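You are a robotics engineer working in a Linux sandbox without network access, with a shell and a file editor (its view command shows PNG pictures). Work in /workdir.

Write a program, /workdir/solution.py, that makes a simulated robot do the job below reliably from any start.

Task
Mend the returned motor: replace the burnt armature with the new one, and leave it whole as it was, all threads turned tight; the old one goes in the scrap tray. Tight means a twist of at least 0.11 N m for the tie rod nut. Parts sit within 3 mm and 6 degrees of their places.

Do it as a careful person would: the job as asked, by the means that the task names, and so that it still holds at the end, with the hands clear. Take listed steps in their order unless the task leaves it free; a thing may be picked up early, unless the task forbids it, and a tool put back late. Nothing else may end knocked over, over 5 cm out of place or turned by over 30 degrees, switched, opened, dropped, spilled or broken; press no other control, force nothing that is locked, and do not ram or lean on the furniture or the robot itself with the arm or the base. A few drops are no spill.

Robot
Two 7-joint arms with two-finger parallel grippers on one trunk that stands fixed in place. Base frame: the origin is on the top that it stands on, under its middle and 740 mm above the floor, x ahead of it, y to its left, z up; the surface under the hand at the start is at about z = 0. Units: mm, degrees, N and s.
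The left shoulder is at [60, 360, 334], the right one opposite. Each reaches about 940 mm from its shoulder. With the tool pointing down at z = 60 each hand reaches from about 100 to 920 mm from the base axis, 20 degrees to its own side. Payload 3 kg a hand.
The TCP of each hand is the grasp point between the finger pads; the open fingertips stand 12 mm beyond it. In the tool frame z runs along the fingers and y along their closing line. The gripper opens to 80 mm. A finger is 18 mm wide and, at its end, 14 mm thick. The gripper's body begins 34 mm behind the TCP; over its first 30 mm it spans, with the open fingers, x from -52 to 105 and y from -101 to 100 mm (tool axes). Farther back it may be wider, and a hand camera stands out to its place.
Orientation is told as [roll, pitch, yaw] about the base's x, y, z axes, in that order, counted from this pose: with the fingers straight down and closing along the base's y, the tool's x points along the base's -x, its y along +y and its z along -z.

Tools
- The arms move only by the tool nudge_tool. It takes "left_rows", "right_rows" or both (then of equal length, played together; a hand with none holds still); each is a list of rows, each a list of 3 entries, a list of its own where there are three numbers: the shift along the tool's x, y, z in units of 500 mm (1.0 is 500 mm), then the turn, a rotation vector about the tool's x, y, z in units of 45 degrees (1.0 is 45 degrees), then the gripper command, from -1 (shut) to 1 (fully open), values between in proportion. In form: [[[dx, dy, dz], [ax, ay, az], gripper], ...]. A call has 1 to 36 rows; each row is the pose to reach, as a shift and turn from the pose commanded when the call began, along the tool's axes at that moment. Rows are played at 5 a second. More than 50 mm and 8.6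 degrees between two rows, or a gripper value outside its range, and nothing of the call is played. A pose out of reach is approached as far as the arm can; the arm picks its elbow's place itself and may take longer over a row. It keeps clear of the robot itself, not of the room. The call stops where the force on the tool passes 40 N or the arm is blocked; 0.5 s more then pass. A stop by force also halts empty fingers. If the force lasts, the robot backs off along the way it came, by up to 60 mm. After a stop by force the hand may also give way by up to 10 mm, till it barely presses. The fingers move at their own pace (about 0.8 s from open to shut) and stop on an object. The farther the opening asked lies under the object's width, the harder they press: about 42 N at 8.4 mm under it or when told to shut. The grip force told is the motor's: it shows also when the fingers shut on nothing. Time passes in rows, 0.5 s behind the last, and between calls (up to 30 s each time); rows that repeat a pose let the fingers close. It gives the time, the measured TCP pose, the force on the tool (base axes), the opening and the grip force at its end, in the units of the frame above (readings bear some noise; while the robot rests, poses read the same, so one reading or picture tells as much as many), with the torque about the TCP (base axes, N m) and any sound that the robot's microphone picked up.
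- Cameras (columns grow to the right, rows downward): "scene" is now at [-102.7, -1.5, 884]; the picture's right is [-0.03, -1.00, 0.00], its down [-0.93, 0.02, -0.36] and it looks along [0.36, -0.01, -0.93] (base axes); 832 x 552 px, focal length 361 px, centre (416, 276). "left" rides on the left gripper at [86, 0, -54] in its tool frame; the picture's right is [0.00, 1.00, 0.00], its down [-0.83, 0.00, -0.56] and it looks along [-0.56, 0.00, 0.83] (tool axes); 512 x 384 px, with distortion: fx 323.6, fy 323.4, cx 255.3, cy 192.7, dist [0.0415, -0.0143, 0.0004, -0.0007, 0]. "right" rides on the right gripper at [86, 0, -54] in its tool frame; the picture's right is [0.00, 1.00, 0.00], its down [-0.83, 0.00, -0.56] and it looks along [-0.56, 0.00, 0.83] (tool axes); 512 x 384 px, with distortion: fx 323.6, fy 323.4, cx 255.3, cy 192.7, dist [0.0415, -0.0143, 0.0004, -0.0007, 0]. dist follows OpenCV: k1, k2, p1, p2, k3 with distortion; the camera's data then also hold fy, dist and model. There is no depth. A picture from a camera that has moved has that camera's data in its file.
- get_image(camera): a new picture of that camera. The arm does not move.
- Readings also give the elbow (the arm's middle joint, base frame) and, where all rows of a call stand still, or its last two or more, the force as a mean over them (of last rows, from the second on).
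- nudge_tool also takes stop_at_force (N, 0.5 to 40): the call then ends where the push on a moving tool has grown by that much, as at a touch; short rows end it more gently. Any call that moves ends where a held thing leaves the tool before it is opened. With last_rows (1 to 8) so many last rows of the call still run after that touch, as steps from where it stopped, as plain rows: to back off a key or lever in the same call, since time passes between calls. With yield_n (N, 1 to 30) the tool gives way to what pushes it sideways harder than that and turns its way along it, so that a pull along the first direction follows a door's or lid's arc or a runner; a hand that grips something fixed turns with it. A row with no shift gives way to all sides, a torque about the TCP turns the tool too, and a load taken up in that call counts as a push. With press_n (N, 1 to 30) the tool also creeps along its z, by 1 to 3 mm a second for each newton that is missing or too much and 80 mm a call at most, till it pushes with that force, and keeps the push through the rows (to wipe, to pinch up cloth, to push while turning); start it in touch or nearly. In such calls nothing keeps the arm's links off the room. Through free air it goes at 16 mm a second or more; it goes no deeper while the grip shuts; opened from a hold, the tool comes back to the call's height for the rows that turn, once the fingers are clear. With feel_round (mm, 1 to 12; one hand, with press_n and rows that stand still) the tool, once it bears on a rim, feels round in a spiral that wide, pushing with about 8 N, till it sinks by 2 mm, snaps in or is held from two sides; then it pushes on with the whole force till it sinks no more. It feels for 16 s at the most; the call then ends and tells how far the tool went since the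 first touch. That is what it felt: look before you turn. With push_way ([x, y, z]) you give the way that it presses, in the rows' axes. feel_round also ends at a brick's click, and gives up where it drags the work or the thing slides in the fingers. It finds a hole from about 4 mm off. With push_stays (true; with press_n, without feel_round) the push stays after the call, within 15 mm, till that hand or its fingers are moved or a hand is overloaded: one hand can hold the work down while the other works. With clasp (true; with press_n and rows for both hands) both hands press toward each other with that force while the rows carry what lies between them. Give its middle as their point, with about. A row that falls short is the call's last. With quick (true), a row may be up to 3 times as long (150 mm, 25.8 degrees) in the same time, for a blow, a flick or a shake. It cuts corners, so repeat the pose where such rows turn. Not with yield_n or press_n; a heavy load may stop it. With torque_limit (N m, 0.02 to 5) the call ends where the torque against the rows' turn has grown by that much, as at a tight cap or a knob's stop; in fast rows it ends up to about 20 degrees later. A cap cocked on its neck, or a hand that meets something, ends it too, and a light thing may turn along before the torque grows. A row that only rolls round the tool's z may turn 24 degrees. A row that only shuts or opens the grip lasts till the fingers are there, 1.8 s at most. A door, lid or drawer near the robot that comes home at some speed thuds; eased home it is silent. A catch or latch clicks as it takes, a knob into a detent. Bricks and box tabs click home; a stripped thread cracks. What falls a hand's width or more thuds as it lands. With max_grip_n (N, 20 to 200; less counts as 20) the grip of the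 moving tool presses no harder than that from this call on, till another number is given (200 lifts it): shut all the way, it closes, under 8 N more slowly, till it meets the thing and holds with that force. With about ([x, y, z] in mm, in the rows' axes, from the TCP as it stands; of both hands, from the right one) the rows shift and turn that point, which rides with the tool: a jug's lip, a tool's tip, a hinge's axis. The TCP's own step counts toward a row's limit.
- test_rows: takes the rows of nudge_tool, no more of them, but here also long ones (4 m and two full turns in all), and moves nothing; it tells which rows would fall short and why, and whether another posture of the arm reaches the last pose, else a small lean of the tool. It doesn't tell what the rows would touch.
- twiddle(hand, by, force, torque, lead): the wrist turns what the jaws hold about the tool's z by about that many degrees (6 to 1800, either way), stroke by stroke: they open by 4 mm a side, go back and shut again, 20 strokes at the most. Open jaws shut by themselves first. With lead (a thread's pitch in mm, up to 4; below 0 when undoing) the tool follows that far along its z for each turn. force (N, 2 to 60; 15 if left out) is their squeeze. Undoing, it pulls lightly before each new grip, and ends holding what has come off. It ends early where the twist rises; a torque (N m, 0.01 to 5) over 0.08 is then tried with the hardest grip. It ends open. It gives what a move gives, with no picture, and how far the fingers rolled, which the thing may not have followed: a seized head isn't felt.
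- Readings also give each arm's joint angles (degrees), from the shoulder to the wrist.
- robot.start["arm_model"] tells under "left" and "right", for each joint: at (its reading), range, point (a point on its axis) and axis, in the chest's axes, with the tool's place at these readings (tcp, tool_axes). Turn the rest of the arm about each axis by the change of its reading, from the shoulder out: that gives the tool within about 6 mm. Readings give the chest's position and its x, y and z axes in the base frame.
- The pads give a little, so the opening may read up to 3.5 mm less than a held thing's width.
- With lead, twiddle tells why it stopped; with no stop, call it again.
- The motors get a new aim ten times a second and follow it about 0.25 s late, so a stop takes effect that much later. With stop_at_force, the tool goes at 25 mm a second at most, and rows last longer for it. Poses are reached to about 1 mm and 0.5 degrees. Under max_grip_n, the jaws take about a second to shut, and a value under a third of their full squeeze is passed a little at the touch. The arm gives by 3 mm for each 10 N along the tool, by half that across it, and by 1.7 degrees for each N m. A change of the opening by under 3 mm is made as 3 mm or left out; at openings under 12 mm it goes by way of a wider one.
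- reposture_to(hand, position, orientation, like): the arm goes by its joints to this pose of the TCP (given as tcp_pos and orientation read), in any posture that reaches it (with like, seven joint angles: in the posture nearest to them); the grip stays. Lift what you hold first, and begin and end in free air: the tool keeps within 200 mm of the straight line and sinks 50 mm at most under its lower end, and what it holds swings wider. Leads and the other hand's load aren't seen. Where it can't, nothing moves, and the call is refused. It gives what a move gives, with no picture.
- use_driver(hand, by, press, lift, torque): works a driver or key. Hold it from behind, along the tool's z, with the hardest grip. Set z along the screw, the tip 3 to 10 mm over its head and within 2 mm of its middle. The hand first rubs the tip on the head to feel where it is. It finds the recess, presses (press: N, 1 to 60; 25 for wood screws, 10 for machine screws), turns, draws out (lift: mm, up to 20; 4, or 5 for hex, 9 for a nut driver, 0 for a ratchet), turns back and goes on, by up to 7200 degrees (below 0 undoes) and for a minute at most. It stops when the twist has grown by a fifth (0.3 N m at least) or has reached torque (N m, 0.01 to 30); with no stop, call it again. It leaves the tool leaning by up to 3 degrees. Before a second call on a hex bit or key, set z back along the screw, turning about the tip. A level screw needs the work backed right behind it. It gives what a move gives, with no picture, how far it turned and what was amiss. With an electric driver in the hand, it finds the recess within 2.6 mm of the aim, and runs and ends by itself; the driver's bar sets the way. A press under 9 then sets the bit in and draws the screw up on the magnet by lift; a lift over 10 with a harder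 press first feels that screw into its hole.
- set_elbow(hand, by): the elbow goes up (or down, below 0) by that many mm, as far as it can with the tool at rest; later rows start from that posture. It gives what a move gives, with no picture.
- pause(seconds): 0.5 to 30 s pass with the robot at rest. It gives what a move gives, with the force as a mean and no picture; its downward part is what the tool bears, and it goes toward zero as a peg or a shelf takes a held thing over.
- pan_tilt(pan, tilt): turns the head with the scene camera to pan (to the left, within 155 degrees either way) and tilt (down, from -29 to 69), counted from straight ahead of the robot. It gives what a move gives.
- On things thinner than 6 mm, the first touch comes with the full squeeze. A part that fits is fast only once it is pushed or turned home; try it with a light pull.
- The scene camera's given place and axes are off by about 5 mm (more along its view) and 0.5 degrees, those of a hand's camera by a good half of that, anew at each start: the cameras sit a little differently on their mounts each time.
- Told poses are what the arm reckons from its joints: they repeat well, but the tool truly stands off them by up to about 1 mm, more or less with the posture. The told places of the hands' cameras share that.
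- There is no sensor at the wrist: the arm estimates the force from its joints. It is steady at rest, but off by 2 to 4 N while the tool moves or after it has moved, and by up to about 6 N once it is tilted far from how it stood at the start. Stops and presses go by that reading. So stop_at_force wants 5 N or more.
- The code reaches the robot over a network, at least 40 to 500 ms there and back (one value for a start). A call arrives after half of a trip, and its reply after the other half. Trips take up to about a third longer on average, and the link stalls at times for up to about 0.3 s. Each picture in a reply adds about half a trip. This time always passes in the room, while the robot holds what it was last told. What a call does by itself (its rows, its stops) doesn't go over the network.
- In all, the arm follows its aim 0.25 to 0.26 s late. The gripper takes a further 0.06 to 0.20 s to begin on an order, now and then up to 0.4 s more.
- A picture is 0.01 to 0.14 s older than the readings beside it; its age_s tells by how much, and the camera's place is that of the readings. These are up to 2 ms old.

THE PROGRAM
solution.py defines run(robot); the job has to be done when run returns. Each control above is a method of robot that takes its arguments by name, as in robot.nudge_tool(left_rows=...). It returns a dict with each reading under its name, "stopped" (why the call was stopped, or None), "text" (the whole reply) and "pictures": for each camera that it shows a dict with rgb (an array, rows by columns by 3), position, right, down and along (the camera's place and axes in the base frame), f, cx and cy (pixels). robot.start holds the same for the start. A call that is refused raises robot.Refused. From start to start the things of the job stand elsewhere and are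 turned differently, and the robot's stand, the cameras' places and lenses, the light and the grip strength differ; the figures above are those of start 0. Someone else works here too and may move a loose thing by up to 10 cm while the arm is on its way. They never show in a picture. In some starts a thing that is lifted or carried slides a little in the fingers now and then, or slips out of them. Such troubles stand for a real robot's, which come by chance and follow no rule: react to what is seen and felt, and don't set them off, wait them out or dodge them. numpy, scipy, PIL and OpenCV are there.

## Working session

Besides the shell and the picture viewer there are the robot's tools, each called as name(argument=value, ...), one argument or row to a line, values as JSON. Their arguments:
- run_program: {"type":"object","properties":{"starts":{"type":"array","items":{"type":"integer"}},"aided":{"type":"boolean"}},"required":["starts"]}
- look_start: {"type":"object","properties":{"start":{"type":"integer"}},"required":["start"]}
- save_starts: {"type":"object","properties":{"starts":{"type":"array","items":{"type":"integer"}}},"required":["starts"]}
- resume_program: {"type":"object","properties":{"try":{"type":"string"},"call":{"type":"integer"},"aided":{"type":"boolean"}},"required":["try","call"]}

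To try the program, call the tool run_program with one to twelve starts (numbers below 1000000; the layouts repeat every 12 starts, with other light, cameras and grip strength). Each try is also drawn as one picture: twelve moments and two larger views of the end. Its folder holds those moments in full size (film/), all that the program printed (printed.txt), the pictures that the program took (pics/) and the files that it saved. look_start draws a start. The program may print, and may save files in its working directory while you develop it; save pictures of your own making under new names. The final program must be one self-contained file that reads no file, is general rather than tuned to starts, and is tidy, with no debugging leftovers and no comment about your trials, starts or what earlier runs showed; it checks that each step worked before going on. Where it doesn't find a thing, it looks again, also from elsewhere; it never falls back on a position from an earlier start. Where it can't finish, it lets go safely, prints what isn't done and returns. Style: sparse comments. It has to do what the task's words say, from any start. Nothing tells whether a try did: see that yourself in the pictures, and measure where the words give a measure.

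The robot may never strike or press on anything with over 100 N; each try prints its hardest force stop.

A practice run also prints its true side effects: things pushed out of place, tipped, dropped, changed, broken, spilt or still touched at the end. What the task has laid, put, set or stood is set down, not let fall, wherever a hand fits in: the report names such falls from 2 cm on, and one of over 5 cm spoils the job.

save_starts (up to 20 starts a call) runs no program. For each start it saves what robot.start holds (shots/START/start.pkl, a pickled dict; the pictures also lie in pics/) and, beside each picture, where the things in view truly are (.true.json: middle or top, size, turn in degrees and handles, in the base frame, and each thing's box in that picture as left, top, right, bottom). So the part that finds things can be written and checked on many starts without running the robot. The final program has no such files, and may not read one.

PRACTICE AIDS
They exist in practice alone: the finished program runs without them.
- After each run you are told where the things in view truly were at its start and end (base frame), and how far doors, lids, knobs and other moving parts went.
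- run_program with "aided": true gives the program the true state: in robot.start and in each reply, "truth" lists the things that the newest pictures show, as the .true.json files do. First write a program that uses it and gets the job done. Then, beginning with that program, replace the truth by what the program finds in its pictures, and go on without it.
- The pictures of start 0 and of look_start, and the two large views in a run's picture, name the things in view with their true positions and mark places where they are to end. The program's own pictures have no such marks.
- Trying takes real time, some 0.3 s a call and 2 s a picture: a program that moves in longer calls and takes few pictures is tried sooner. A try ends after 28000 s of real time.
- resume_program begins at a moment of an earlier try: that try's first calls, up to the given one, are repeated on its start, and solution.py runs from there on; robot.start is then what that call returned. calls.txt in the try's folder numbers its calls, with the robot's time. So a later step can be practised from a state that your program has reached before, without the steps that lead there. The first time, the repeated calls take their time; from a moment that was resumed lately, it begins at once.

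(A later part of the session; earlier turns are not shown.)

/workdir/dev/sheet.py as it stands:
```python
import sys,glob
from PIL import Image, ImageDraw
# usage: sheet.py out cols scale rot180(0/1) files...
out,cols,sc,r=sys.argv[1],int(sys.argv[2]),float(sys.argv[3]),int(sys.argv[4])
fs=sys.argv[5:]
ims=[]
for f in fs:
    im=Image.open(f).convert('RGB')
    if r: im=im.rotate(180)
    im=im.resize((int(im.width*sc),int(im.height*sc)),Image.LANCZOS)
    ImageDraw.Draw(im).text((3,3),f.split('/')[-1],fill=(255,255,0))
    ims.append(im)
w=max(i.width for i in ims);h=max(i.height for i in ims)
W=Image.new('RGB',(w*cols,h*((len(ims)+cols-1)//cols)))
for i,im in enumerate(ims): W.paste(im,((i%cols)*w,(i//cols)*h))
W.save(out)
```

```bash
cd /workdir; for s in 166 157; do echo == $s; grep -n "####" runs/046_start$s/log.txt | cut -c1-150; done; cat dev/pic.py; cat dev/build.py
```

```text
== 166
342: #### FETCHED bearing 0
343: #### DROP bearing left [387.   6. 169.] gap 0.0
344: #### TROUBLE bearing the bearing slipped out of the left hand
386: #### FETCHED bearing 0
394: #### OK bearing 0 1
417: #### FETCHED bearing 1
418: #### DROP bearing left [405.  15. 194.] gap 0.0
419: #### TROUBLE bearing the bearing slipped out of the left hand
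461: #### FETCHED bearing 1
469: #### OK bearing 1 1
492: #### FETCHED bearing 2
493: #### DROP bearing left [405.  14. 194.] gap 0.0
494: #### TROUBLE bearing the bearing slipped out of the left hand
536: #### FETCHED bearing 2
544: #### OK bearing 2 1
567: #### FETCHED spacer 0
568: #### DROP spacer left [287.  15. 169.] gap 0.0
569: #### TROUBLE spacer the spacer slipped out of the left hand
612: #### FETCHED spacer 0
620: #### OK spacer 0 1
643: #### FETCHED spacer 1
644: #### DROP spacer left [409. 124. 170.] gap 0.0
645: #### TROUBLE spacer the spacer slipped out of the left hand
688: #### FETCHED spacer 1
697: #### OK spacer 1 1
719: #### FETCHED ring 0
720: #### DROP ring left [309. -32. 123.] gap 0.0
721: #### TROUBLE ring the ring slipped out of the left hand
753: #### TROUBLE ring lost
906: #### TROUBLE ring the left hand closed to 0 mm on a thing of 44 mm
958: #### TROUBLE ring the left hand closed to 0 mm on a thing of 74 mm
984: #### TROUBLE ring the left hand closed to 0 mm on a thing of 74 mm
1035: #### TROUBLE ring the hand met something beside the ring
1036: #### LOST ring 0
1059: #### FETCHED shield 0
1060: #### DROP shield left [340. 184. 154.] gap 0.0
1061: #### TROUBLE shield the shield slipped out of the left hand
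1108: #### TROUBLE shield the shield slipped out of the left hand
1182: #### FETCHED shield 0
1183: #### TROUBLE shield the shield slipped out of the left hand
1284: #### FETCHED shield 0
1293: #### OK shield 0 3
1318: #### TROUBLE shield the shield slipped out of the left hand
1362: #### FETCHED shield 1
1363: #### DROP shield left [354. 133. 177.] gap 0.0
1364: #### TROUBLE shield the shield slipped out of the left hand
1409: #### FETCHED shield 1
1418: #### OK shield 1 2
== 157
338: #### FETCHED bearing 0
339: #### DROP bearing left [312.  -4. 168.] gap 0.0
340: #### TROUBLE bearing the bearing slipped out of the left hand
382: #### FETCHED bearing 0
390: #### OK bearing 0 1
413: #### FETCHED bearing 1
414: #### DROP bearing left [408. 134. 169.] gap 0.0
415: #### TROUBLE bearing the bearing slipped out of the left hand
458: #### FETCHED bearing 1
467: #### OK bearing 1 1
490: #### FETCHED bearing 2
491: #### DROP bearing left [323.  26. 168.] gap 0.0
492: #### TROUBLE bearing the bearing slipped out of the left hand
534: #### FETCHED bearing 2
542: #### OK bearing 2 1
565: #### FETCHED spacer 0
566: #### DROP spacer left [208.  77. 123.] gap 0.0
567: #### TROUBLE spacer the spacer slipped out of the left hand
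610: #### FETCHED spacer 0
619: #### OK spacer 0 1
642: #### FETCHED spacer 1
643: #### DROP spacer left [408. 134. 170.] gap 0.0
644: #### TROUBLE spacer the spacer slipped out of the left hand
688: #### FETCHED spacer 1
696: #### OK spacer 1 1
719: #### FETCHED ring 0
720: #### DROP ring left [202. -42. 169.] gap 0.0
721: #### TROUBLE ring the ring slipped out of the left hand
791: #### FETCHED ring 0
799: #### OK ring 0 1
822: #### FETCHED shield 0
823: #### DROP shield left [ 256. -188.  177.] gap 0.0
824: #### TROUBLE shield the shield slipped out of the left hand
854: #### TROUBLE shield lost
938: #### TROUBLE shield lost
1019: #### TROUBLE shield lost
1100: #### TROUBLE shield lost
1181: #### TROUBLE shield lost
1182: #### LOST shield 0
import re, glob, sys
def looks(run):
    """yields (line number, picture file) for each hand-camera look in the log"""
    pics = {c: iter(sorted(glob.glob(run + '/pics/*_%s.png' % n), key=lambda f: int(f.split('/')[-1].split('_')[0]))[1:]) for c, n in (('L', 'left'), ('R', 'right'))}
    for i, l in enumerate(open(run + '/log.txt'), 1):
        m = re.search(r'([LR])\.look\(\)', l)
        if m: yield i, next(pics[m[1]], None)
if __name__ == '__main__':   # pic.py RUN REGEX [count] : pictures from the look before the first match on
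    run = glob.glob('/workdir/runs/%s*' % sys.argv[1])[0]
    n = next(i for i, l in enumerate(open(run + '/log.txt'), 1) if re.search(sys.argv[2], l))
    L = list(looks(run)); k = max(j for j, (i, f) in enumerate(L) if i <= n)
    print(' '.join(f for i, f in L[k:k + int((sys.argv + [1])[3])]))
# usage: build.py [final] | [first=N] [last=N] [from=RUN] [extra=FILE]
import sys, glob, pickle, base64
opt = dict(a.split('=') if '=' in a else (a, 1) for a in sys.argv[1:])
s = ''.join(open(f).read() for f in sorted(glob.glob('/workdir/src/*.py')))
if 'final' not in opt:
    first, state = int(opt.get('first', 0)), ''
    if 'from' in opt:
        run = glob.glob('/workdir/runs/%s*' % opt['from'])[0]
        raw = pickle.load(open(run + '/states.pkl', 'rb'))[first]
        state = base64.b64encode(raw).decode()
        print('resume', run.split('/')[-1], 'call', pickle.loads(raw)['calls'])
    s += '\n\nFIRST, FINAL, STATE = %d, %d, %r\n' % (first, int(opt.get('last', 99)), state)
    if 'extra' in opt:
        s += open(opt['extra']).read()
    s += open('/workdir/dev/tail.py').read()
compile(s, 'solution.py', 'exec')
open('/workdir/solution.py', 'w').write(s)
print(len(s.split('\n')), 'lines')
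```

```bash
cd /workdir && sed -n '720,830p' runs/046_start166/log.txt | grep -v "odd #" | grep "truth brush\|search\|look()" | cut -c1-150 | head -30; python dev/pic.py 046_start166 "DROP ring" 14; echo; sed -n '823,860p' runs/046_start157/log.txt | grep "truth end\|search\|look()" | cut -c1-150; python dev/pic.py 046_start157 "DROP shield" 6
```

```text
   L.look() ->  | #597 t1155 p[353.5 -68.6 245.1] ypr[-39.7  24.9  -0.2] e[ 0.75 -0.11 -0.21] F[ 1.4 -0.2 -0.5] T-0.03 gap 0.0/25 j[37 17  2 14]
         truth brush ring [299.0, -50.0, 22.0] yaw -26.0 tilt 90
   search(RING [309.  -32.3   0. ] 200 <bound method Bench.vacant of <<run_path>.Bench object at 0x7fce254c63c0>>) -> Fit(0.33 [316.4 -44.9   0. ] 2.3
     L.look() ->  | #600 t1157 p[359.7 -81.9 205.5] ypr[-40.2  25.   -0.2] e[ 0.2  -0.65  0.13] F[0.7 0.  0.4] T-0.06 gap 0.0/24 j[38 17  0 15]
     search(RING [316.4 -44.9   0. ] 110 <bound method Bench.vacant of <<run_path>.Bench object at 0x7fce254c63c0>>) -> Fit(0.31 [288.39 -61.33   0.  
     L.look() ->  | #603 t1159 p[340.3 -80.9 135. ] ypr[-19.8  25.3   0. ] e[-0.52 -0.37 -0.14] F[ 1.4 -0.3 -0.2] T-0.07 gap 0.0/24 j[38 16  8 28]
     search(RING [288.39 -61.33   0.  ] 110 <bound method Bench.vacant of <<run_path>.Bench object at 0x7fce254c63c0>>) -> Fit(0.31 [306.28 -66.05   0
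   search(RING [309.  -32.3   0. ] 200 <bound method Bench.vacant of <<run_path>.Bench object at 0x7fce254c63c0>>) -> Fit(0.35 [287.86 -62.81   0.  ] 
     L.look() ->  | #606 t1160 p[341.  -82.1 135.1] ypr[-19.9  25.2   0. ] e[ 0.57 -0.15 -0.08] F[ 1.2 -0.3 -0.2] T-0.06 gap 0.0/24 j[38 16  8 28]
     search(RING [287.86 -62.81   0.  ] 110 <bound method Bench.vacant of <<run_path>.Bench object at 0x7fce254c63c0>>) -> Fit(0.32 [305.88 -65.99   0
   L.look() ->  | #609 t1163 p[299.4 -88.  245.8] ypr[-100.1   24.9    0.1] e[ 0.17 -0.14  0.28] F[ 1.  -0.3 -0.2] T-0.01 gap 0.0/24 j[ 42  26 -18 -23
   search(RING [309.  -32.3   0. ] 200 <bound method Bench.vacant of <<run_path>.Bench object at 0x7fce254c63c0>>) -> Fit(0.34 [316.6  -44.66   0.  ] 
     L.look() ->  | #612 t1165 p[ 306.9 -100.4  205.5] ypr[-100.    25.     0.1] e[ 0.06 -0.32  0.14] F[ 1.3 -0.8  0.7] T0.05 gap 0.0/24 j[ 42  25 -21
     search(RING [316.6  -44.66   0.  ] 110 <bound method Bench.vacant of <<run_path>.Bench object at 0x7fce254c63c0>>) -> Fit(0.30 [288.39 -60.8    0
     L.look() ->  | #615 t1168 p[340.7 -79.7 134.7] ypr[-20.   25.1   0.2] e[-0.22  0.19 -0.42] F[ 1.3 -1.3  1.1] T-0.01 gap 0.0/25 j[37 16  7 29]
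     search(RING [288.39 -60.8    0.  ] 110 <bound method Bench.vacant of <<run_path>.Bench object at 0x7fce254c63c0>>) -> Fit(0.31 [305.51 -66.29   0
   search(RING [309.  -32.3   0. ] 200 <bound method Bench.vacant of <<run_path>.Bench object at 0x7fce254c63c0>>) -> Fit(0.35 [288.48 -62.36   0.  ] 
     L.look() ->  | #618 t1170 p[341.2 -81.4 134.8] ypr[-19.9  25.    0. ] e[ 0.15  0.1  -0.38] F[ 1.3 -0.6  0.8] T0.01 gap 0.0/25 j[37 16  7 29]
     search(RING [288.48 -62.36   0.  ] 110 <bound method Bench.vacant of <<run_path>.Bench object at 0x7fce254c63c0>>) -> Fit(0.31 [305.62 -65.49   0
   L.look() ->  | #622 t1173 p[362.3 -51.6 246. ] ypr[-19.9  24.9  -0.1] e[ 0.26 -0.01  0.49] F[ 0.6 -1.2  0.1] T-0.05 gap 0.0/25 j[33 16  9 26]
   search(RING [309.  -32.3   0. ] 200 <bound method Bench.vacant of <<run_path>.Bench object at 0x7fce254c63c0>>) -> Fit(0.31 [290.4  -62.32   0.  ] 
     L.look() ->  | #625 t1174 p[343.2 -81.7 134.9] ypr[-20.   25.1   0. ] e[ 0.21 -0.22 -0.26] F[ 0.8 -0.9  1.1] T-0.04 gap 0.0/24 j[36 17  7 29]
     search(RING [290.4  -62.32   0.  ] 110 <bound method Bench.vacant of <<run_path>.Bench object at 0x7fce254c63c0>>) -> Fit(0.31 [306.33 -66.08   0
   search(RING [309.  -32.3   0. ] 200 <bound method Bench.vacant of <<run_path>.Bench object at 0x7fce254c63c0>>) -> Fit(0.31 [290.33 -62.3    0.  ] 
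     L.look() ->  | #628 t1176 p[343.3 -81.5 135.2] ypr[-19.9  25.   -0.1] e[ 0.4  -0.06  0.02] F[ 1.  -1.   1.2] T-0.06 gap 0.0/25 j[36 17  7 29]
     search(RING [290.33 -62.3    0.  ] 110 <bound method Bench.vacant of <<run_path>.Bench object at 0x7fce254c63c0>>) -> Fit(0.29 [302.52 -34.65   0
   L.look() ->  | #631 t1179 p[299.7 -87.9 246. ] ypr[-100.1   25.2   -0. ] e[ 0.44 -0.03  0.49] F[ 1.   0.4 -1.1] T-0.12 gap 0.0/25 j[ 40  27 -18 -23
   search(RING [309.  -32.3   0. ] 200 <bound method Bench.vacant of <<run_path>.Bench object at 0x7fce254c63c0>>) -> Fit(0.31 [289.7 -61.    0. ] 129
     L.look() ->  | #634 t1183 p[342.4 -80.2 134.8] ypr[-19.9  25.1   0.1] e[ 0.12 -0.07 -0.35] F[ 0.6 -0.8  0. ] T0.01 gap 0.0/25 j[38 15  8 28]
     search(RING [289.7 -61.    0. ] 110 <bound method Bench.vacant of <<run_path>.Bench object at 0x7fce254c63c0>>) -> Fit(0.31 [305.67 -66.08   0.  
/workdir/runs/046_start166/pics/644_left.png /workdir/runs/046_start166/pics/653_left.png /workdir/runs/046_start166/pics/656_left.png /workdir/runs/046_start166/pics/659_left.png /workdir/runs/046_start166/pics/662_left.png /workdir/runs/046_start166/pics/665_left.png /workdir/runs/046_start166/pics/668_left.png /workdir/runs/046_start166/pics/671_left.png /workdir/runs/046_start166/pics/674_left.png /workdir/runs/046_start166/pics/678_left.png /workdir/runs/046_start166/pics/681_left.png /workdir/runs/046_start166/pics/684_left.png /workdir/runs/046_start166/pics/687_left.png /workdir/runs/046_start166/pics/690_left.png

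   L.look() ->  | #687 t1438 p[ 284.2 -236.5  245.2] ypr[-59.8  24.9  -0.2] e[-0.06  0.11 -0.18] F[-1.  -0.9 -0.3] T-0.42 gap 0.0/26 j[ 49  27 -10  16
         truth end shield [364.0, -140.0, 23.0] yaw 73.0 tilt 90
   search(SHIELD [ 256.  -187.9    0. ] 200 <bound method Bench.vacant of <<run_path>.Bench object at 0x7fb80bac63c0>>) -> Fit(0.51 [ 369.69 -139.41  
     L.look() ->  | #690 t1441 p[ 360.5 -194.7  135.2] ypr[-99.8  25.   -0.2] e[ 0.4  -0.16  0.02] F[-2.7 -2.2  0.9] T-0.37 gap 0.0/26 j[ 45  26 -30 -
     search(SHIELD [ 369.69 -139.41    0.  ] 110 <bound method Bench.vacant of <<run_path>.Bench object at 0x7fb80bac63c0>>) -> Fit(0.34 [ 374.02 -133
   search(SHIELD [ 256.  -187.9    0. ] 200 <bound method Bench.vacant of <<run_path>.Bench object at 0x7fb80bac63c0>>) -> Fit(0.51 [ 369.09 -139.89  
     L.look() ->  | #693 t1443 p[ 359.2 -194.4  135.2] ypr[-99.7  24.9  -0.2] e[-0.17  0.59  0.02] F[-2.2 -2.2  0.7] T-0.31 gap 0.0/26 j[ 45  26 -30 -
     search(SHIELD [ 369.09 -139.89    0.  ] 110 <bound method Bench.vacant of <<run_path>.Bench object at 0x7fb80bac63c0>>) -> Fit(0.34 [ 374.28 -133
   L.look() ->  | #696 t1447 p[ 203.7 -168.   245.3] ypr[159.9  25.3   0.4] e[ 0.54  0.34 -0.08] F[-0.7 -0.9 -2. ] T0.19 gap 0.0/26 j[ 33  45 -40 -90]
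   search(SHIELD [ 256.  -187.9    0. ] 200 <bound method Bench.vacant of <<run_path>.Bench object at 0x7fb80bac63c0>>) -> Fit(0.50 [ 370.6  -139.33  
     L.look() ->  | #702 t1457 p[ 315.9 -139.   135.4] ypr[-179.6   25.2    0. ] e[0.3  0.09 0.08] F[-0.7 -0.6  1.3] T0.05 gap 0.0/26 j[ 63   1 -48 -7
     search(SHIELD [ 370.6  -139.33    0.  ] 110 <bound method Bench.vacant of <<run_path>.Bench object at 0x7fb80bac63c0>>) -> Fit(0.34 [ 373.64 -133
   search(SHIELD [ 256.  -187.9    0. ] 200 <bound method Bench.vacant of <<run_path>.Bench object at 0x7fb80bac63c0>>) -> Fit(0.50 [ 370.43 -139.21  
     L.look() ->  | #708 t1467 p[ 313.6 -139.4  134.6] ypr[179.7  24.8  -0.3] e[-0.17 -0.19 -0.26] F[-0.7 -2.5  1.1] T0.17 gap 0.0/25 j[ 63   2 -48 -7
     search(SHIELD [ 370.43 -139.21    0.  ] 110 <bound method Bench.vacant of <<run_path>.Bench object at 0x7fb80bac63c0>>) -> Fit(0.34 [ 373.81 -133
   L.look() ->  | #715 t1478 p[ 202.2 -167.8  244.6] ypr[159.9  25.   -0.3] e[-0.38  0.27 -0.33] F[0.3 0.8 0.3] T0.01 gap 0.0/25 j[ 68  10 -37 -93]
   search(SHIELD [ 256.  -187.9    0. ] 200 <bound method Bench.vacant of <<run_path>.Bench object at 0x7fb80bac63c0>>) -> Fit(0.51 [ 370.69 -139.16  
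/workdir/runs/046_start157/pics/740_left.png /workdir/runs/046_start157/pics/748_left.png /workdir/runs/046_start157/pics/752_left.png /workdir/runs/046_start157/pics/755_left.png /workdir/runs/046_start157/pics/758_left.png /workdir/runs/046_start157/pics/764_left.png
```

```bash
cd /workdir && python dev/sheet.py /tmp/s.png 3 1 0 runs/046_start166/pics/{653,656,659}_left.png runs/046_start157/pics/{748,752,764}_left.png
```

```text
(no output)
```

View /tmp/s.png

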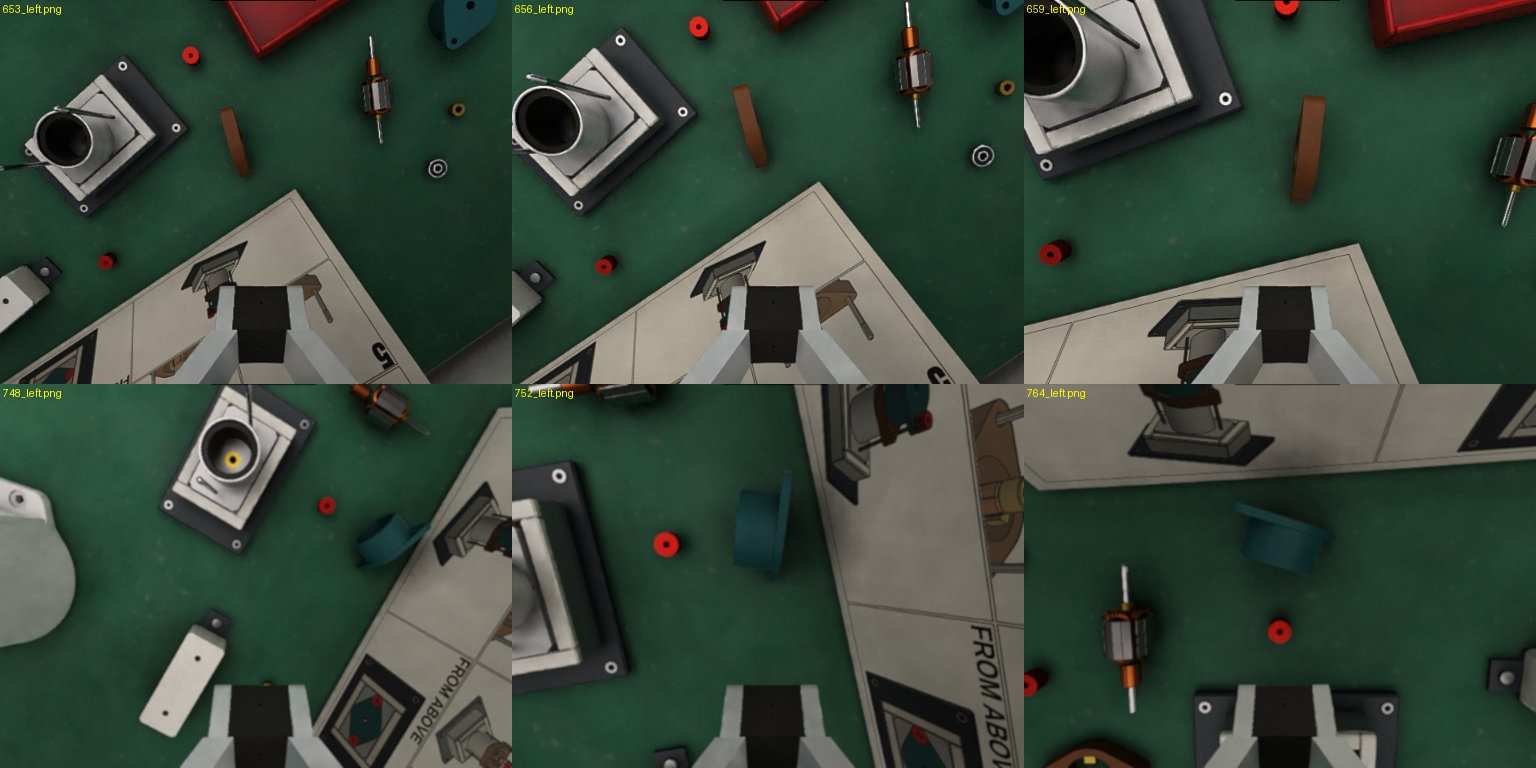

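run_program(
  starts=[168,169,170,171,172,173,174,175,176,177,178,179],
  aided=true,
)

```text
start 168: the program ran to its end; ended at 1834 s after 860 calls; force stops 0; side effects: none; picture: runs/047_start168/film.png
truly, at the start (base frame, mm): motor housing middle [210.0, 0.0, 76.0], turned -90.0 degrees; new armature middle [131.0, -195.0, 15.0], turned -110.0 degrees; brush ring middle [210.0, 0.0, 82.0], turned -90.0 degrees; end shield middle [210.0, 0.0, 101.0], turned -90.0 degrees; tie rod nut middle [210.0, 31.0, 122.0], turned -90.0 degrees; tie rod nut middle [210.0, -31.0, 122.0], turned -90.0 degrees; scrap tray top [304.0, 300.0, 4.0], turned -63.0 degrees; returned motor leaflet middle [400.0, -90.0, 133.0], turned -89.0 degrees; parts bin middle [545.0, 520.0, 35.0], turned -90.0 degrees; scrap tray middle [304.0, 300.0, 15.0], turned -63.0 degrees
truly, at the end (base frame, mm): motor housing middle [210.0, 0.0, 76.0], turned -89.0 degrees; new armature middle [210.0, 1.0, 64.0], turned 141.0 degrees; brush ring middle [210.0, 1.0, 82.0], turned -90.0 degrees; end shield middle [210.0, 1.0, 101.0], turned -89.0 degrees; tie rod nut middle [209.0, 31.0, 122.0], turned -99.0 degrees; tie rod nut middle [211.0, -31.0, 122.0], turned -62.0 degrees; burnt armature middle [302.0, 301.0, 19.0], turned -140.0 degrees; scrap tray top [304.0, 300.0, 4.0], turned -63.0 degrees
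The motor is mended and the burnt armature is in the scrap tray.

start 169: the program ran to its end; ended at 1587 s after 748 calls; force stops 0; side effects: none; picture: runs/047_start169/film.png
truly, at the start (base frame, mm): motor housing middle [210.0, -150.0, 76.0], turned -90.0 degrees; new armature middle [317.0, -256.0, 15.0], turned 134.0 degrees; brush ring middle [210.0, -150.0, 82.0], turned -90.0 degrees; end shield middle [210.0, -150.0, 101.0], turned -90.0 degrees; tie rod nut middle [210.0, -119.0, 122.0], turned -90.0 degrees; tie rod nut middle [210.0, -181.0, 122.0], turned -90.0 degrees; scrap tray top [251.0, 192.0, 4.0], turned -104.0 degrees; returned motor leaflet middle [504.0, -189.0, 133.0], turned -86.0 degrees
truly, at the end (base frame, mm): motor housing middle [210.0, -150.0, 76.0], turned -90.0 degrees; new armature middle [210.0, -150.0, 64.0], turned 164.0 degrees; brush ring middle [210.0, -149.0, 82.0], turned -89.0 degrees; end shield middle [210.0, -150.0, 101.0], turned -89.0 degrees; tie rod nut middle [209.0, -119.0, 122.0], turned -128.0 degrees; tie rod nut middle [210.0, -181.0, 122.0], turned -78.0 degrees; burnt armature middle [253.0, 194.0, 19.0], turned -35.0 degrees; scrap tray top [251.0, 192.0, 4.0], turned -104.0 degrees
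Trouble in "lay the new armature ready": the armature seems to have moved
The motor is mended and the burnt armature is in the scrap tray.

start 170: the program ran to its end; ended at 1789 s after 752 calls; force stops 0; side effects: none; picture: runs/047_start170/film.png
truly, at the start (base frame, mm): motor housing middle [210.0, -150.0, 76.0], turned -90.0 degrees; new armature middle [332.0, -263.0, 15.0], turned 130.0 degrees; brush ring middle [210.0, -150.0, 82.0], turned -90.0 degrees; end shield middle [210.0, -150.0, 101.0], turned -90.0 degrees; tie rod nut middle [210.0, -119.0, 122.0], turned -90.0 degrees; tie rod nut middle [210.0, -181.0, 122.0], turned -90.0 degrees; scrap tray top [204.0, 197.0, 4.0], turned -124.0 degrees; returned motor leaflet middle [501.0, -91.0, 133.0], turned -91.0 degrees; parts bin middle [545.0, -670.0, 35.0], turned -90.0 degrees
truly, at the end (base frame, mm): motor housing middle [210.0, -150.0, 76.0], turned -90.0 degrees; new armature middle [210.0, -150.0, 64.0], turned 167.0 degrees; brush ring middle [211.0, -149.0, 82.0], turned -90.0 degrees; end shield middle [210.0, -150.0, 101.0], turned -90.0 degrees; tie rod nut middle [210.0, -119.0, 122.0], turned -76.0 degrees; tie rod nut middle [211.0, -181.0, 122.0], turned -61.0 degrees; burnt armature middle [198.0, 204.0, 19.0], turned 146.0 degrees; scrap tray top [204.0, 197.0, 4.0], turned -124.0 degrees
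Trouble in "take out the old armature": the right hand closed to 43 mm on a thing of 30 mm
The motor is mended and the burnt armature is in the scrap tray.

start 171: the program ran to its end; ended at 1858 s after 845 calls; force stops 0; side effects: none; picture: runs/047_start171/film.png
truly, at the start (base frame, mm): motor housing middle [210.0, -150.0, 76.0], turned -90.0 degrees; new armature middle [324.0, -341.0, 15.0], turned -110.0 degrees; brush ring middle [210.0, -150.0, 82.0], turned -90.0 degrees; end shield middle [210.0, -150.0, 101.0], turned -90.0 degrees; tie rod nut middle [210.0, -119.0, 122.0], turned -90.0 degrees; tie rod nut middle [210.0, -181.0, 122.0], turned -90.0 degrees; scrap tray top [216.0, 120.0, 4.0], turned -80.0 degrees; returned motor leaflet middle [493.0, -195.0, 133.0], turned -88.0 degrees; parts bin middle [545.0, -670.0, 35.0], turned -90.0 degrees
truly, at the end (base frame, mm): motor housing middle [210.0, -150.0, 76.0], turned -91.0 degrees; new armature middle [209.0, -150.0, 64.0], turned -103.0 degrees; brush ring middle [209.0, -149.0, 82.0], turned -91.0 degrees; end shield middle [209.0, -150.0, 101.0], turned -91.0 degrees; tie rod nut middle [210.0, -119.0, 122.0], turned 140.0 degrees; tie rod nut middle [209.0, -181.0, 122.0], turned -84.0 degrees; burnt armature middle [218.0, 121.0, 19.0], turned -13.0 degrees; scrap tray top [216.0, 120.0, 4.0], turned -80.0 degrees
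Trouble in "take off the ring": the ring slipped out of the left hand
Trouble in "scrap the old armature": the old armature is not seen in the tray
Trouble in "fit the armature": the armature seems to have moved
Trouble in "fit the spacer": the spacer seems to have moved
The motor is mended and the burnt armature is in the scrap tray.

start 172: the program ran to its end; ended at 1724 s after 745 calls; force stops 0; side effects: none; picture: runs/047_start172/film.png
truly, at the start (base frame, mm): motor housing middle [210.0, -150.0, 76.0], turned -90.0 degrees; new armature middle [95.0, -142.0, 15.0], turned -74.0 degrees; brush ring middle [210.0, -150.0, 82.0], turned -90.0 degrees; end shield middle [210.0, -150.0, 101.0], turned -90.0 degrees; tie rod nut middle [210.0, -119.0, 122.0], turned -90.0 degrees; tie rod nut middle [210.0, -181.0, 122.0], turned -90.0 degrees; scrap tray top [246.0, 179.0, 4.0], turned -76.0 degrees; returned motor leaflet middle [461.0, -218.0, 133.0], turned -74.0 degrees; parts bin middle [545.0, -670.0, 35.0], turned -90.0 degrees
truly, at the end (base frame, mm): motor housing middle [210.0, -150.0, 76.0], turned -89.0 degrees; new armature middle [210.0, -150.0, 64.0], turned -166.0 degrees; brush ring middle [209.0, -149.0, 82.0], turned -90.0 degrees; end shield middle [210.0, -150.0, 101.0], turned -90.0 degrees; tie rod nut middle [209.0, -119.0, 122.0], turned -65.0 degrees; tie rod nut middle [210.0, -181.0, 122.0], turned 88.0 degrees; burnt armature middle [248.0, 182.0, 19.0], turned 14.0 degrees; scrap tray top [246.0, 179.0, 4.0], turned -76.0 degrees
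The motor is mended and the burnt armature is in the scrap tray.

start 173: the program ran to its end; ended at 1887 s after 768 calls; force stops 0; side effects: none; picture: runs/047_start173/film.png
truly, at the start (base frame, mm): motor housing middle [210.0, -150.0, 76.0], turned -90.0 degrees; new armature middle [340.0, -311.0, 15.0], turned 48.0 degrees; brush ring middle [210.0, -150.0, 82.0], turned -90.0 degrees; end shield middle [210.0, -150.0, 101.0], turned -90.0 degrees; tie rod nut middle [210.0, -119.0, 122.0], turned -90.0 degrees; tie rod nut middle [210.0, -181.0, 122.0], turned -90.0 degrees; scrap tray top [158.0, 88.0, 4.0], turned -89.0 degrees; returned motor leaflet middle [510.0, -77.0, 133.0], turned -93.0 degrees
truly, at the end (base frame, mm): motor housing middle [210.0, -150.0, 76.0], turned -91.0 degrees; new armature middle [210.0, -151.0, 64.0], turned 167.0 degrees; brush ring middle [210.0, -150.0, 82.0], turned -91.0 degrees; end shield middle [209.0, -151.0, 101.0], turned -91.0 degrees; tie rod nut middle [211.0, -119.0, 122.0], turned -141.0 degrees; tie rod nut middle [209.0, -181.0, 122.0], turned -69.0 degrees; burnt armature middle [156.0, 101.0, 19.0], turned 1.0 degrees; scrap tray top [158.0, 88.0, 4.0], turned -89.0 degrees
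Trouble in "lay the new armature ready": the armature seems to have moved
The motor is mended and the burnt armature is in the scrap tray.

start 174: the program ran to its end; ended at 2214 s after 917 calls; force stops 1, the hardest at 52 N; side effects: none; picture: runs/047_start174/film.png
truly, at the start (base frame, mm): motor housing middle [210.0, -150.0, 76.0], turned -90.0 degrees; new armature middle [275.0, -271.0, 15.0], turned 137.0 degrees; brush ring middle [210.0, -150.0, 82.0], turned -90.0 degrees; end shield middle [210.0, -150.0, 101.0], turned -90.0 degrees; tie rod nut middle [210.0, -119.0, 122.0], turned -90.0 degrees; tie rod nut middle [210.0, -181.0, 122.0], turned -90.0 degrees; scrap tray top [181.0, 173.0, 4.0], turned -105.0 degrees; returned motor leaflet middle [491.0, -31.0, 133.0], turned -86.0 degrees; parts bin middle [545.0, -670.0, 35.0], turned -90.0 degrees
truly, at the end (base frame, mm): motor housing middle [210.0, -150.0, 76.0], turned -91.0 degrees; new armature middle [210.0, -150.0, 64.0], turned -169.0 degrees; brush ring middle [210.0, -149.0, 82.0], turned -90.0 degrees; end shield middle [210.0, -150.0, 101.0], turned -91.0 degrees; tie rod nut middle [210.0, -119.0, 122.0], turned -178.0 degrees; tie rod nut middle [209.0, -181.0, 122.0], turned -80.0 degrees; burnt armature middle [176.0, 154.0, 19.0], turned -162.0 degrees; scrap tray top [181.0, 173.0, 4.0], turned -105.0 degrees
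Trouble in "take off the first nut": the first nut slipped out of the left hand
Trouble in "fit the first nut": the left hand was stopped: stopped in row 7 (left hand): the force on the tool passed its limit at 52 N (the readings are from after the stop); the commanded pose is now the measured one
Trouble in "fit the first nut": the first nut does not go on
The motor is mended and the burnt armature is in the scrap tray.

start 175: the program ran to its end; ended at 1812 s after 851 calls; force stops 0; side effects: none; picture: runs/047_start175/film.png
truly, at the start (base frame, mm): motor housing middle [210.0, 50.0, 76.0], turned -90.0 degrees; new armature middle [236.0, -38.0, 15.0], turned -162.0 degrees; brush ring middle [210.0, 50.0, 82.0], turned -90.0 degrees; end shield middle [210.0, 50.0, 101.0], turned -90.0 degrees; tie rod nut middle [210.0, 81.0, 122.0], turned -90.0 degrees; tie rod nut middle [210.0, 19.0, 122.0], turned -90.0 degrees; scrap tray top [321.0, 361.0, 4.0], turned -87.0 degrees; returned motor leaflet middle [457.0, -4.0, 133.0], turned -78.0 degrees; parts bin middle [545.0, 570.0, 35.0], turned -90.0 degrees; scrap tray middle [321.0, 361.0, 15.0], turned -87.0 degrees
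truly, at the end (base frame, mm): motor housing middle [210.0, 50.0, 76.0], turned -90.0 degrees; new armature middle [211.0, 49.0, 64.0], turned 169.0 degrees; brush ring middle [211.0, 50.0, 82.0], turned -90.0 degrees; end shield middle [210.0, 50.0, 101.0], turned 89.0 degrees; tie rod nut middle [210.0, 81.0, 122.0], turned -88.0 degrees; tie rod nut middle [211.0, 19.0, 122.0], turned -110.0 degrees; burnt armature middle [321.0, 364.0, 19.0], turned 143.0 degrees; scrap tray top [321.0, 361.0, 4.0], turned -87.0 degrees
Trouble in "lay the new armature ready": the armature seems to have moved
Trouble in "fit the shield": the shield slipped out of the left hand
The motor is mended and the burnt armature is in the scrap tray.

start 176: the program ran to its end; ended at 1770 s after 736 calls; force stops 0; side effects: none; picture: runs/047_start176/film.png
truly, at the start (base frame, mm): motor housing middle [210.0, -150.0, 76.0], turned -90.0 degrees; new armature middle [276.0, -41.0, 15.0], turned -62.0 degrees; brush ring middle [210.0, -150.0, 82.0], turned -90.0 degrees; end shield middle [210.0, -150.0, 101.0], turned -90.0 degrees; tie rod nut middle [210.0, -119.0, 122.0], turned -90.0 degrees; tie rod nut middle [210.0, -181.0, 122.0], turned -90.0 degrees; scrap tray top [254.0, 181.0, 4.0], turned -68.0 degrees; returned motor leaflet middle [471.0, -270.0, 133.0], turned -78.0 degrees
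truly, at the end (base frame, mm): motor housing middle [210.0, -150.0, 76.0], turned -90.0 degrees; new armature middle [210.0, -150.0, 64.0], turned 168.0 degrees; brush ring middle [210.0, -150.0, 82.0], turned -90.0 degrees; end shield middle [210.0, -150.0, 101.0], turned -90.0 degrees; tie rod nut middle [210.0, -119.0, 122.0], turned -128.0 degrees; tie rod nut middle [211.0, -181.0, 122.0], turned -92.0 degrees; burnt armature middle [254.0, 183.0, 19.0], turned -157.0 degrees; scrap tray top [254.0, 181.0, 4.0], turned -68.0 degrees
The motor is mended and the burnt armature is in the scrap tray.

start 177: the program ran to its end; ended at 1793 s after 1041 calls; force stops 0; side effects: none; picture: runs/047_start177/film.png
truly, at the start (base frame, mm): motor housing middle [210.0, -150.0, 76.0], turned -90.0 degrees; new armature middle [244.0, -267.0, 15.0], turned -96.0 degrees; brush ring middle [210.0, -150.0, 82.0], turned -90.0 degrees; end shield middle [210.0, -150.0, 101.0], turned -90.0 degrees; tie rod nut middle [210.0, -119.0, 122.0], turned -90.0 degrees; tie rod nut middle [210.0, -181.0, 122.0], turned -90.0 degrees; scrap tray top [177.0, 139.0, 4.0], turned -106.0 degrees; returned motor leaflet middle [472.0, -79.0, 133.0], turned -81.0 degrees; parts bin middle [545.0, -670.0, 35.0], turned -90.0 degrees
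truly, at the end (base frame, mm): motor housing middle [210.0, -150.0, 76.0], turned -90.0 degrees; new armature middle [211.0, -150.0, 64.0], turned -168.0 degrees; brush ring middle [211.0, -150.0, 82.0], turned -90.0 degrees; end shield middle [211.0, -150.0, 101.0], turned -90.0 degrees; tie rod nut middle [211.0, -119.0, 122.0], turned -82.0 degrees; tie rod nut middle [210.0, -181.0, 122.0], turned -56.0 degrees; burnt armature middle [175.0, 145.0, 19.0], turned 165.0 degrees; scrap tray top [177.0, 139.0, 4.0], turned -106.0 degrees
Trouble in "take out the old armature": the right hand closed to 43 mm on a thing of 30 mm
Trouble in "take out the old armature": the right hand closed to 43 mm on a thing of 30 mm
Trouble in "fit the armature": the armature seems to have moved
The motor is mended and the burnt armature is in the scrap tray.

start 178: the program ran to its end; ended at 1776 s after 734 calls; force stops 0; side effects: none; picture: runs/047_start178/film.png
truly, at the start (base frame, mm): motor housing middle [210.0, -150.0, 76.0], turned -90.0 degrees; new armature middle [99.0, -171.0, 15.0], turned 165.0 degrees; brush ring middle [210.0, -150.0, 82.0], turned -90.0 degrees; end shield middle [210.0, -150.0, 101.0], turned -90.0 degrees; tie rod nut middle [210.0, -119.0, 122.0], turned -90.0 degrees; tie rod nut middle [210.0, -181.0, 122.0], turned -90.0 degrees; scrap tray top [203.0, 109.0, 4.0], turned -98.0 degrees; parts bin middle [545.0, -670.0, 35.0], turned -90.0 degrees; returned motor leaflet middle [447.0, -253.0, 133.0], turned -96.0 degrees
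truly, at the end (base frame, mm): motor housing middle [210.0, -150.0, 76.0], turned -90.0 degrees; new armature middle [210.0, -150.0, 64.0], turned 0.0 degrees; brush ring middle [209.0, -149.0, 82.0], turned -90.0 degrees; end shield middle [210.0, -150.0, 101.0], turned -90.0 degrees; tie rod nut middle [209.0, -119.0, 122.0], turned -123.0 degrees; tie rod nut middle [210.0, -181.0, 122.0], turned -67.0 degrees; burnt armature middle [201.0, 108.0, 19.0], turned 172.0 degrees; scrap tray top [203.0, 109.0, 4.0], turned -98.0 degrees
The motor is mended and the burnt armature is in the scrap tray.

start 179: the program ran to its end; ended at 1743 s after 737 calls; force stops 0; side effects: none; picture: runs/047_start179/film.png
truly, at the start (base frame, mm): motor housing middle [210.0, -50.0, 76.0], turned -90.0 degrees; new armature middle [299.0, -141.0, 15.0], turned 100.0 degrees; brush ring middle [210.0, -50.0, 82.0], turned -90.0 degrees; end shield middle [210.0, -50.0, 101.0], turned -90.0 degrees; tie rod nut middle [210.0, -19.0, 122.0], turned -90.0 degrees; tie rod nut middle [210.0, -81.0, 122.0], turned -90.0 degrees; scrap tray top [135.0, 157.0, 4.0], turned -77.0 degrees; returned motor leaflet middle [522.0, 32.0, 133.0], turned -89.0 degrees; parts bin middle [545.0, -570.0, 35.0], turned -90.0 degrees; parts bin middle [545.0, 470.0, 35.0], turned -90.0 degrees
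truly, at the end (base frame, mm): motor housing middle [210.0, -50.0, 76.0], turned -90.0 degrees; new armature middle [211.0, -50.0, 64.0], turned 59.0 degrees; brush ring middle [210.0, -51.0, 82.0], turned -90.0 degrees; end shield middle [211.0, -51.0, 101.0], turned -90.0 degrees; tie rod nut middle [210.0, -19.0, 122.0], turned -95.0 degrees; tie rod nut middle [210.0, -81.0, 122.0], turned -70.0 degrees; burnt armature middle [140.0, 144.0, 19.0], turned 4.0 degrees; scrap tray top [135.0, 157.0, 4.0], turned -77.0 degrees
Trouble in "fit the armature": the armature slipped out of the right hand
The motor is mended and the burnt armature is in the scrap tray.
```

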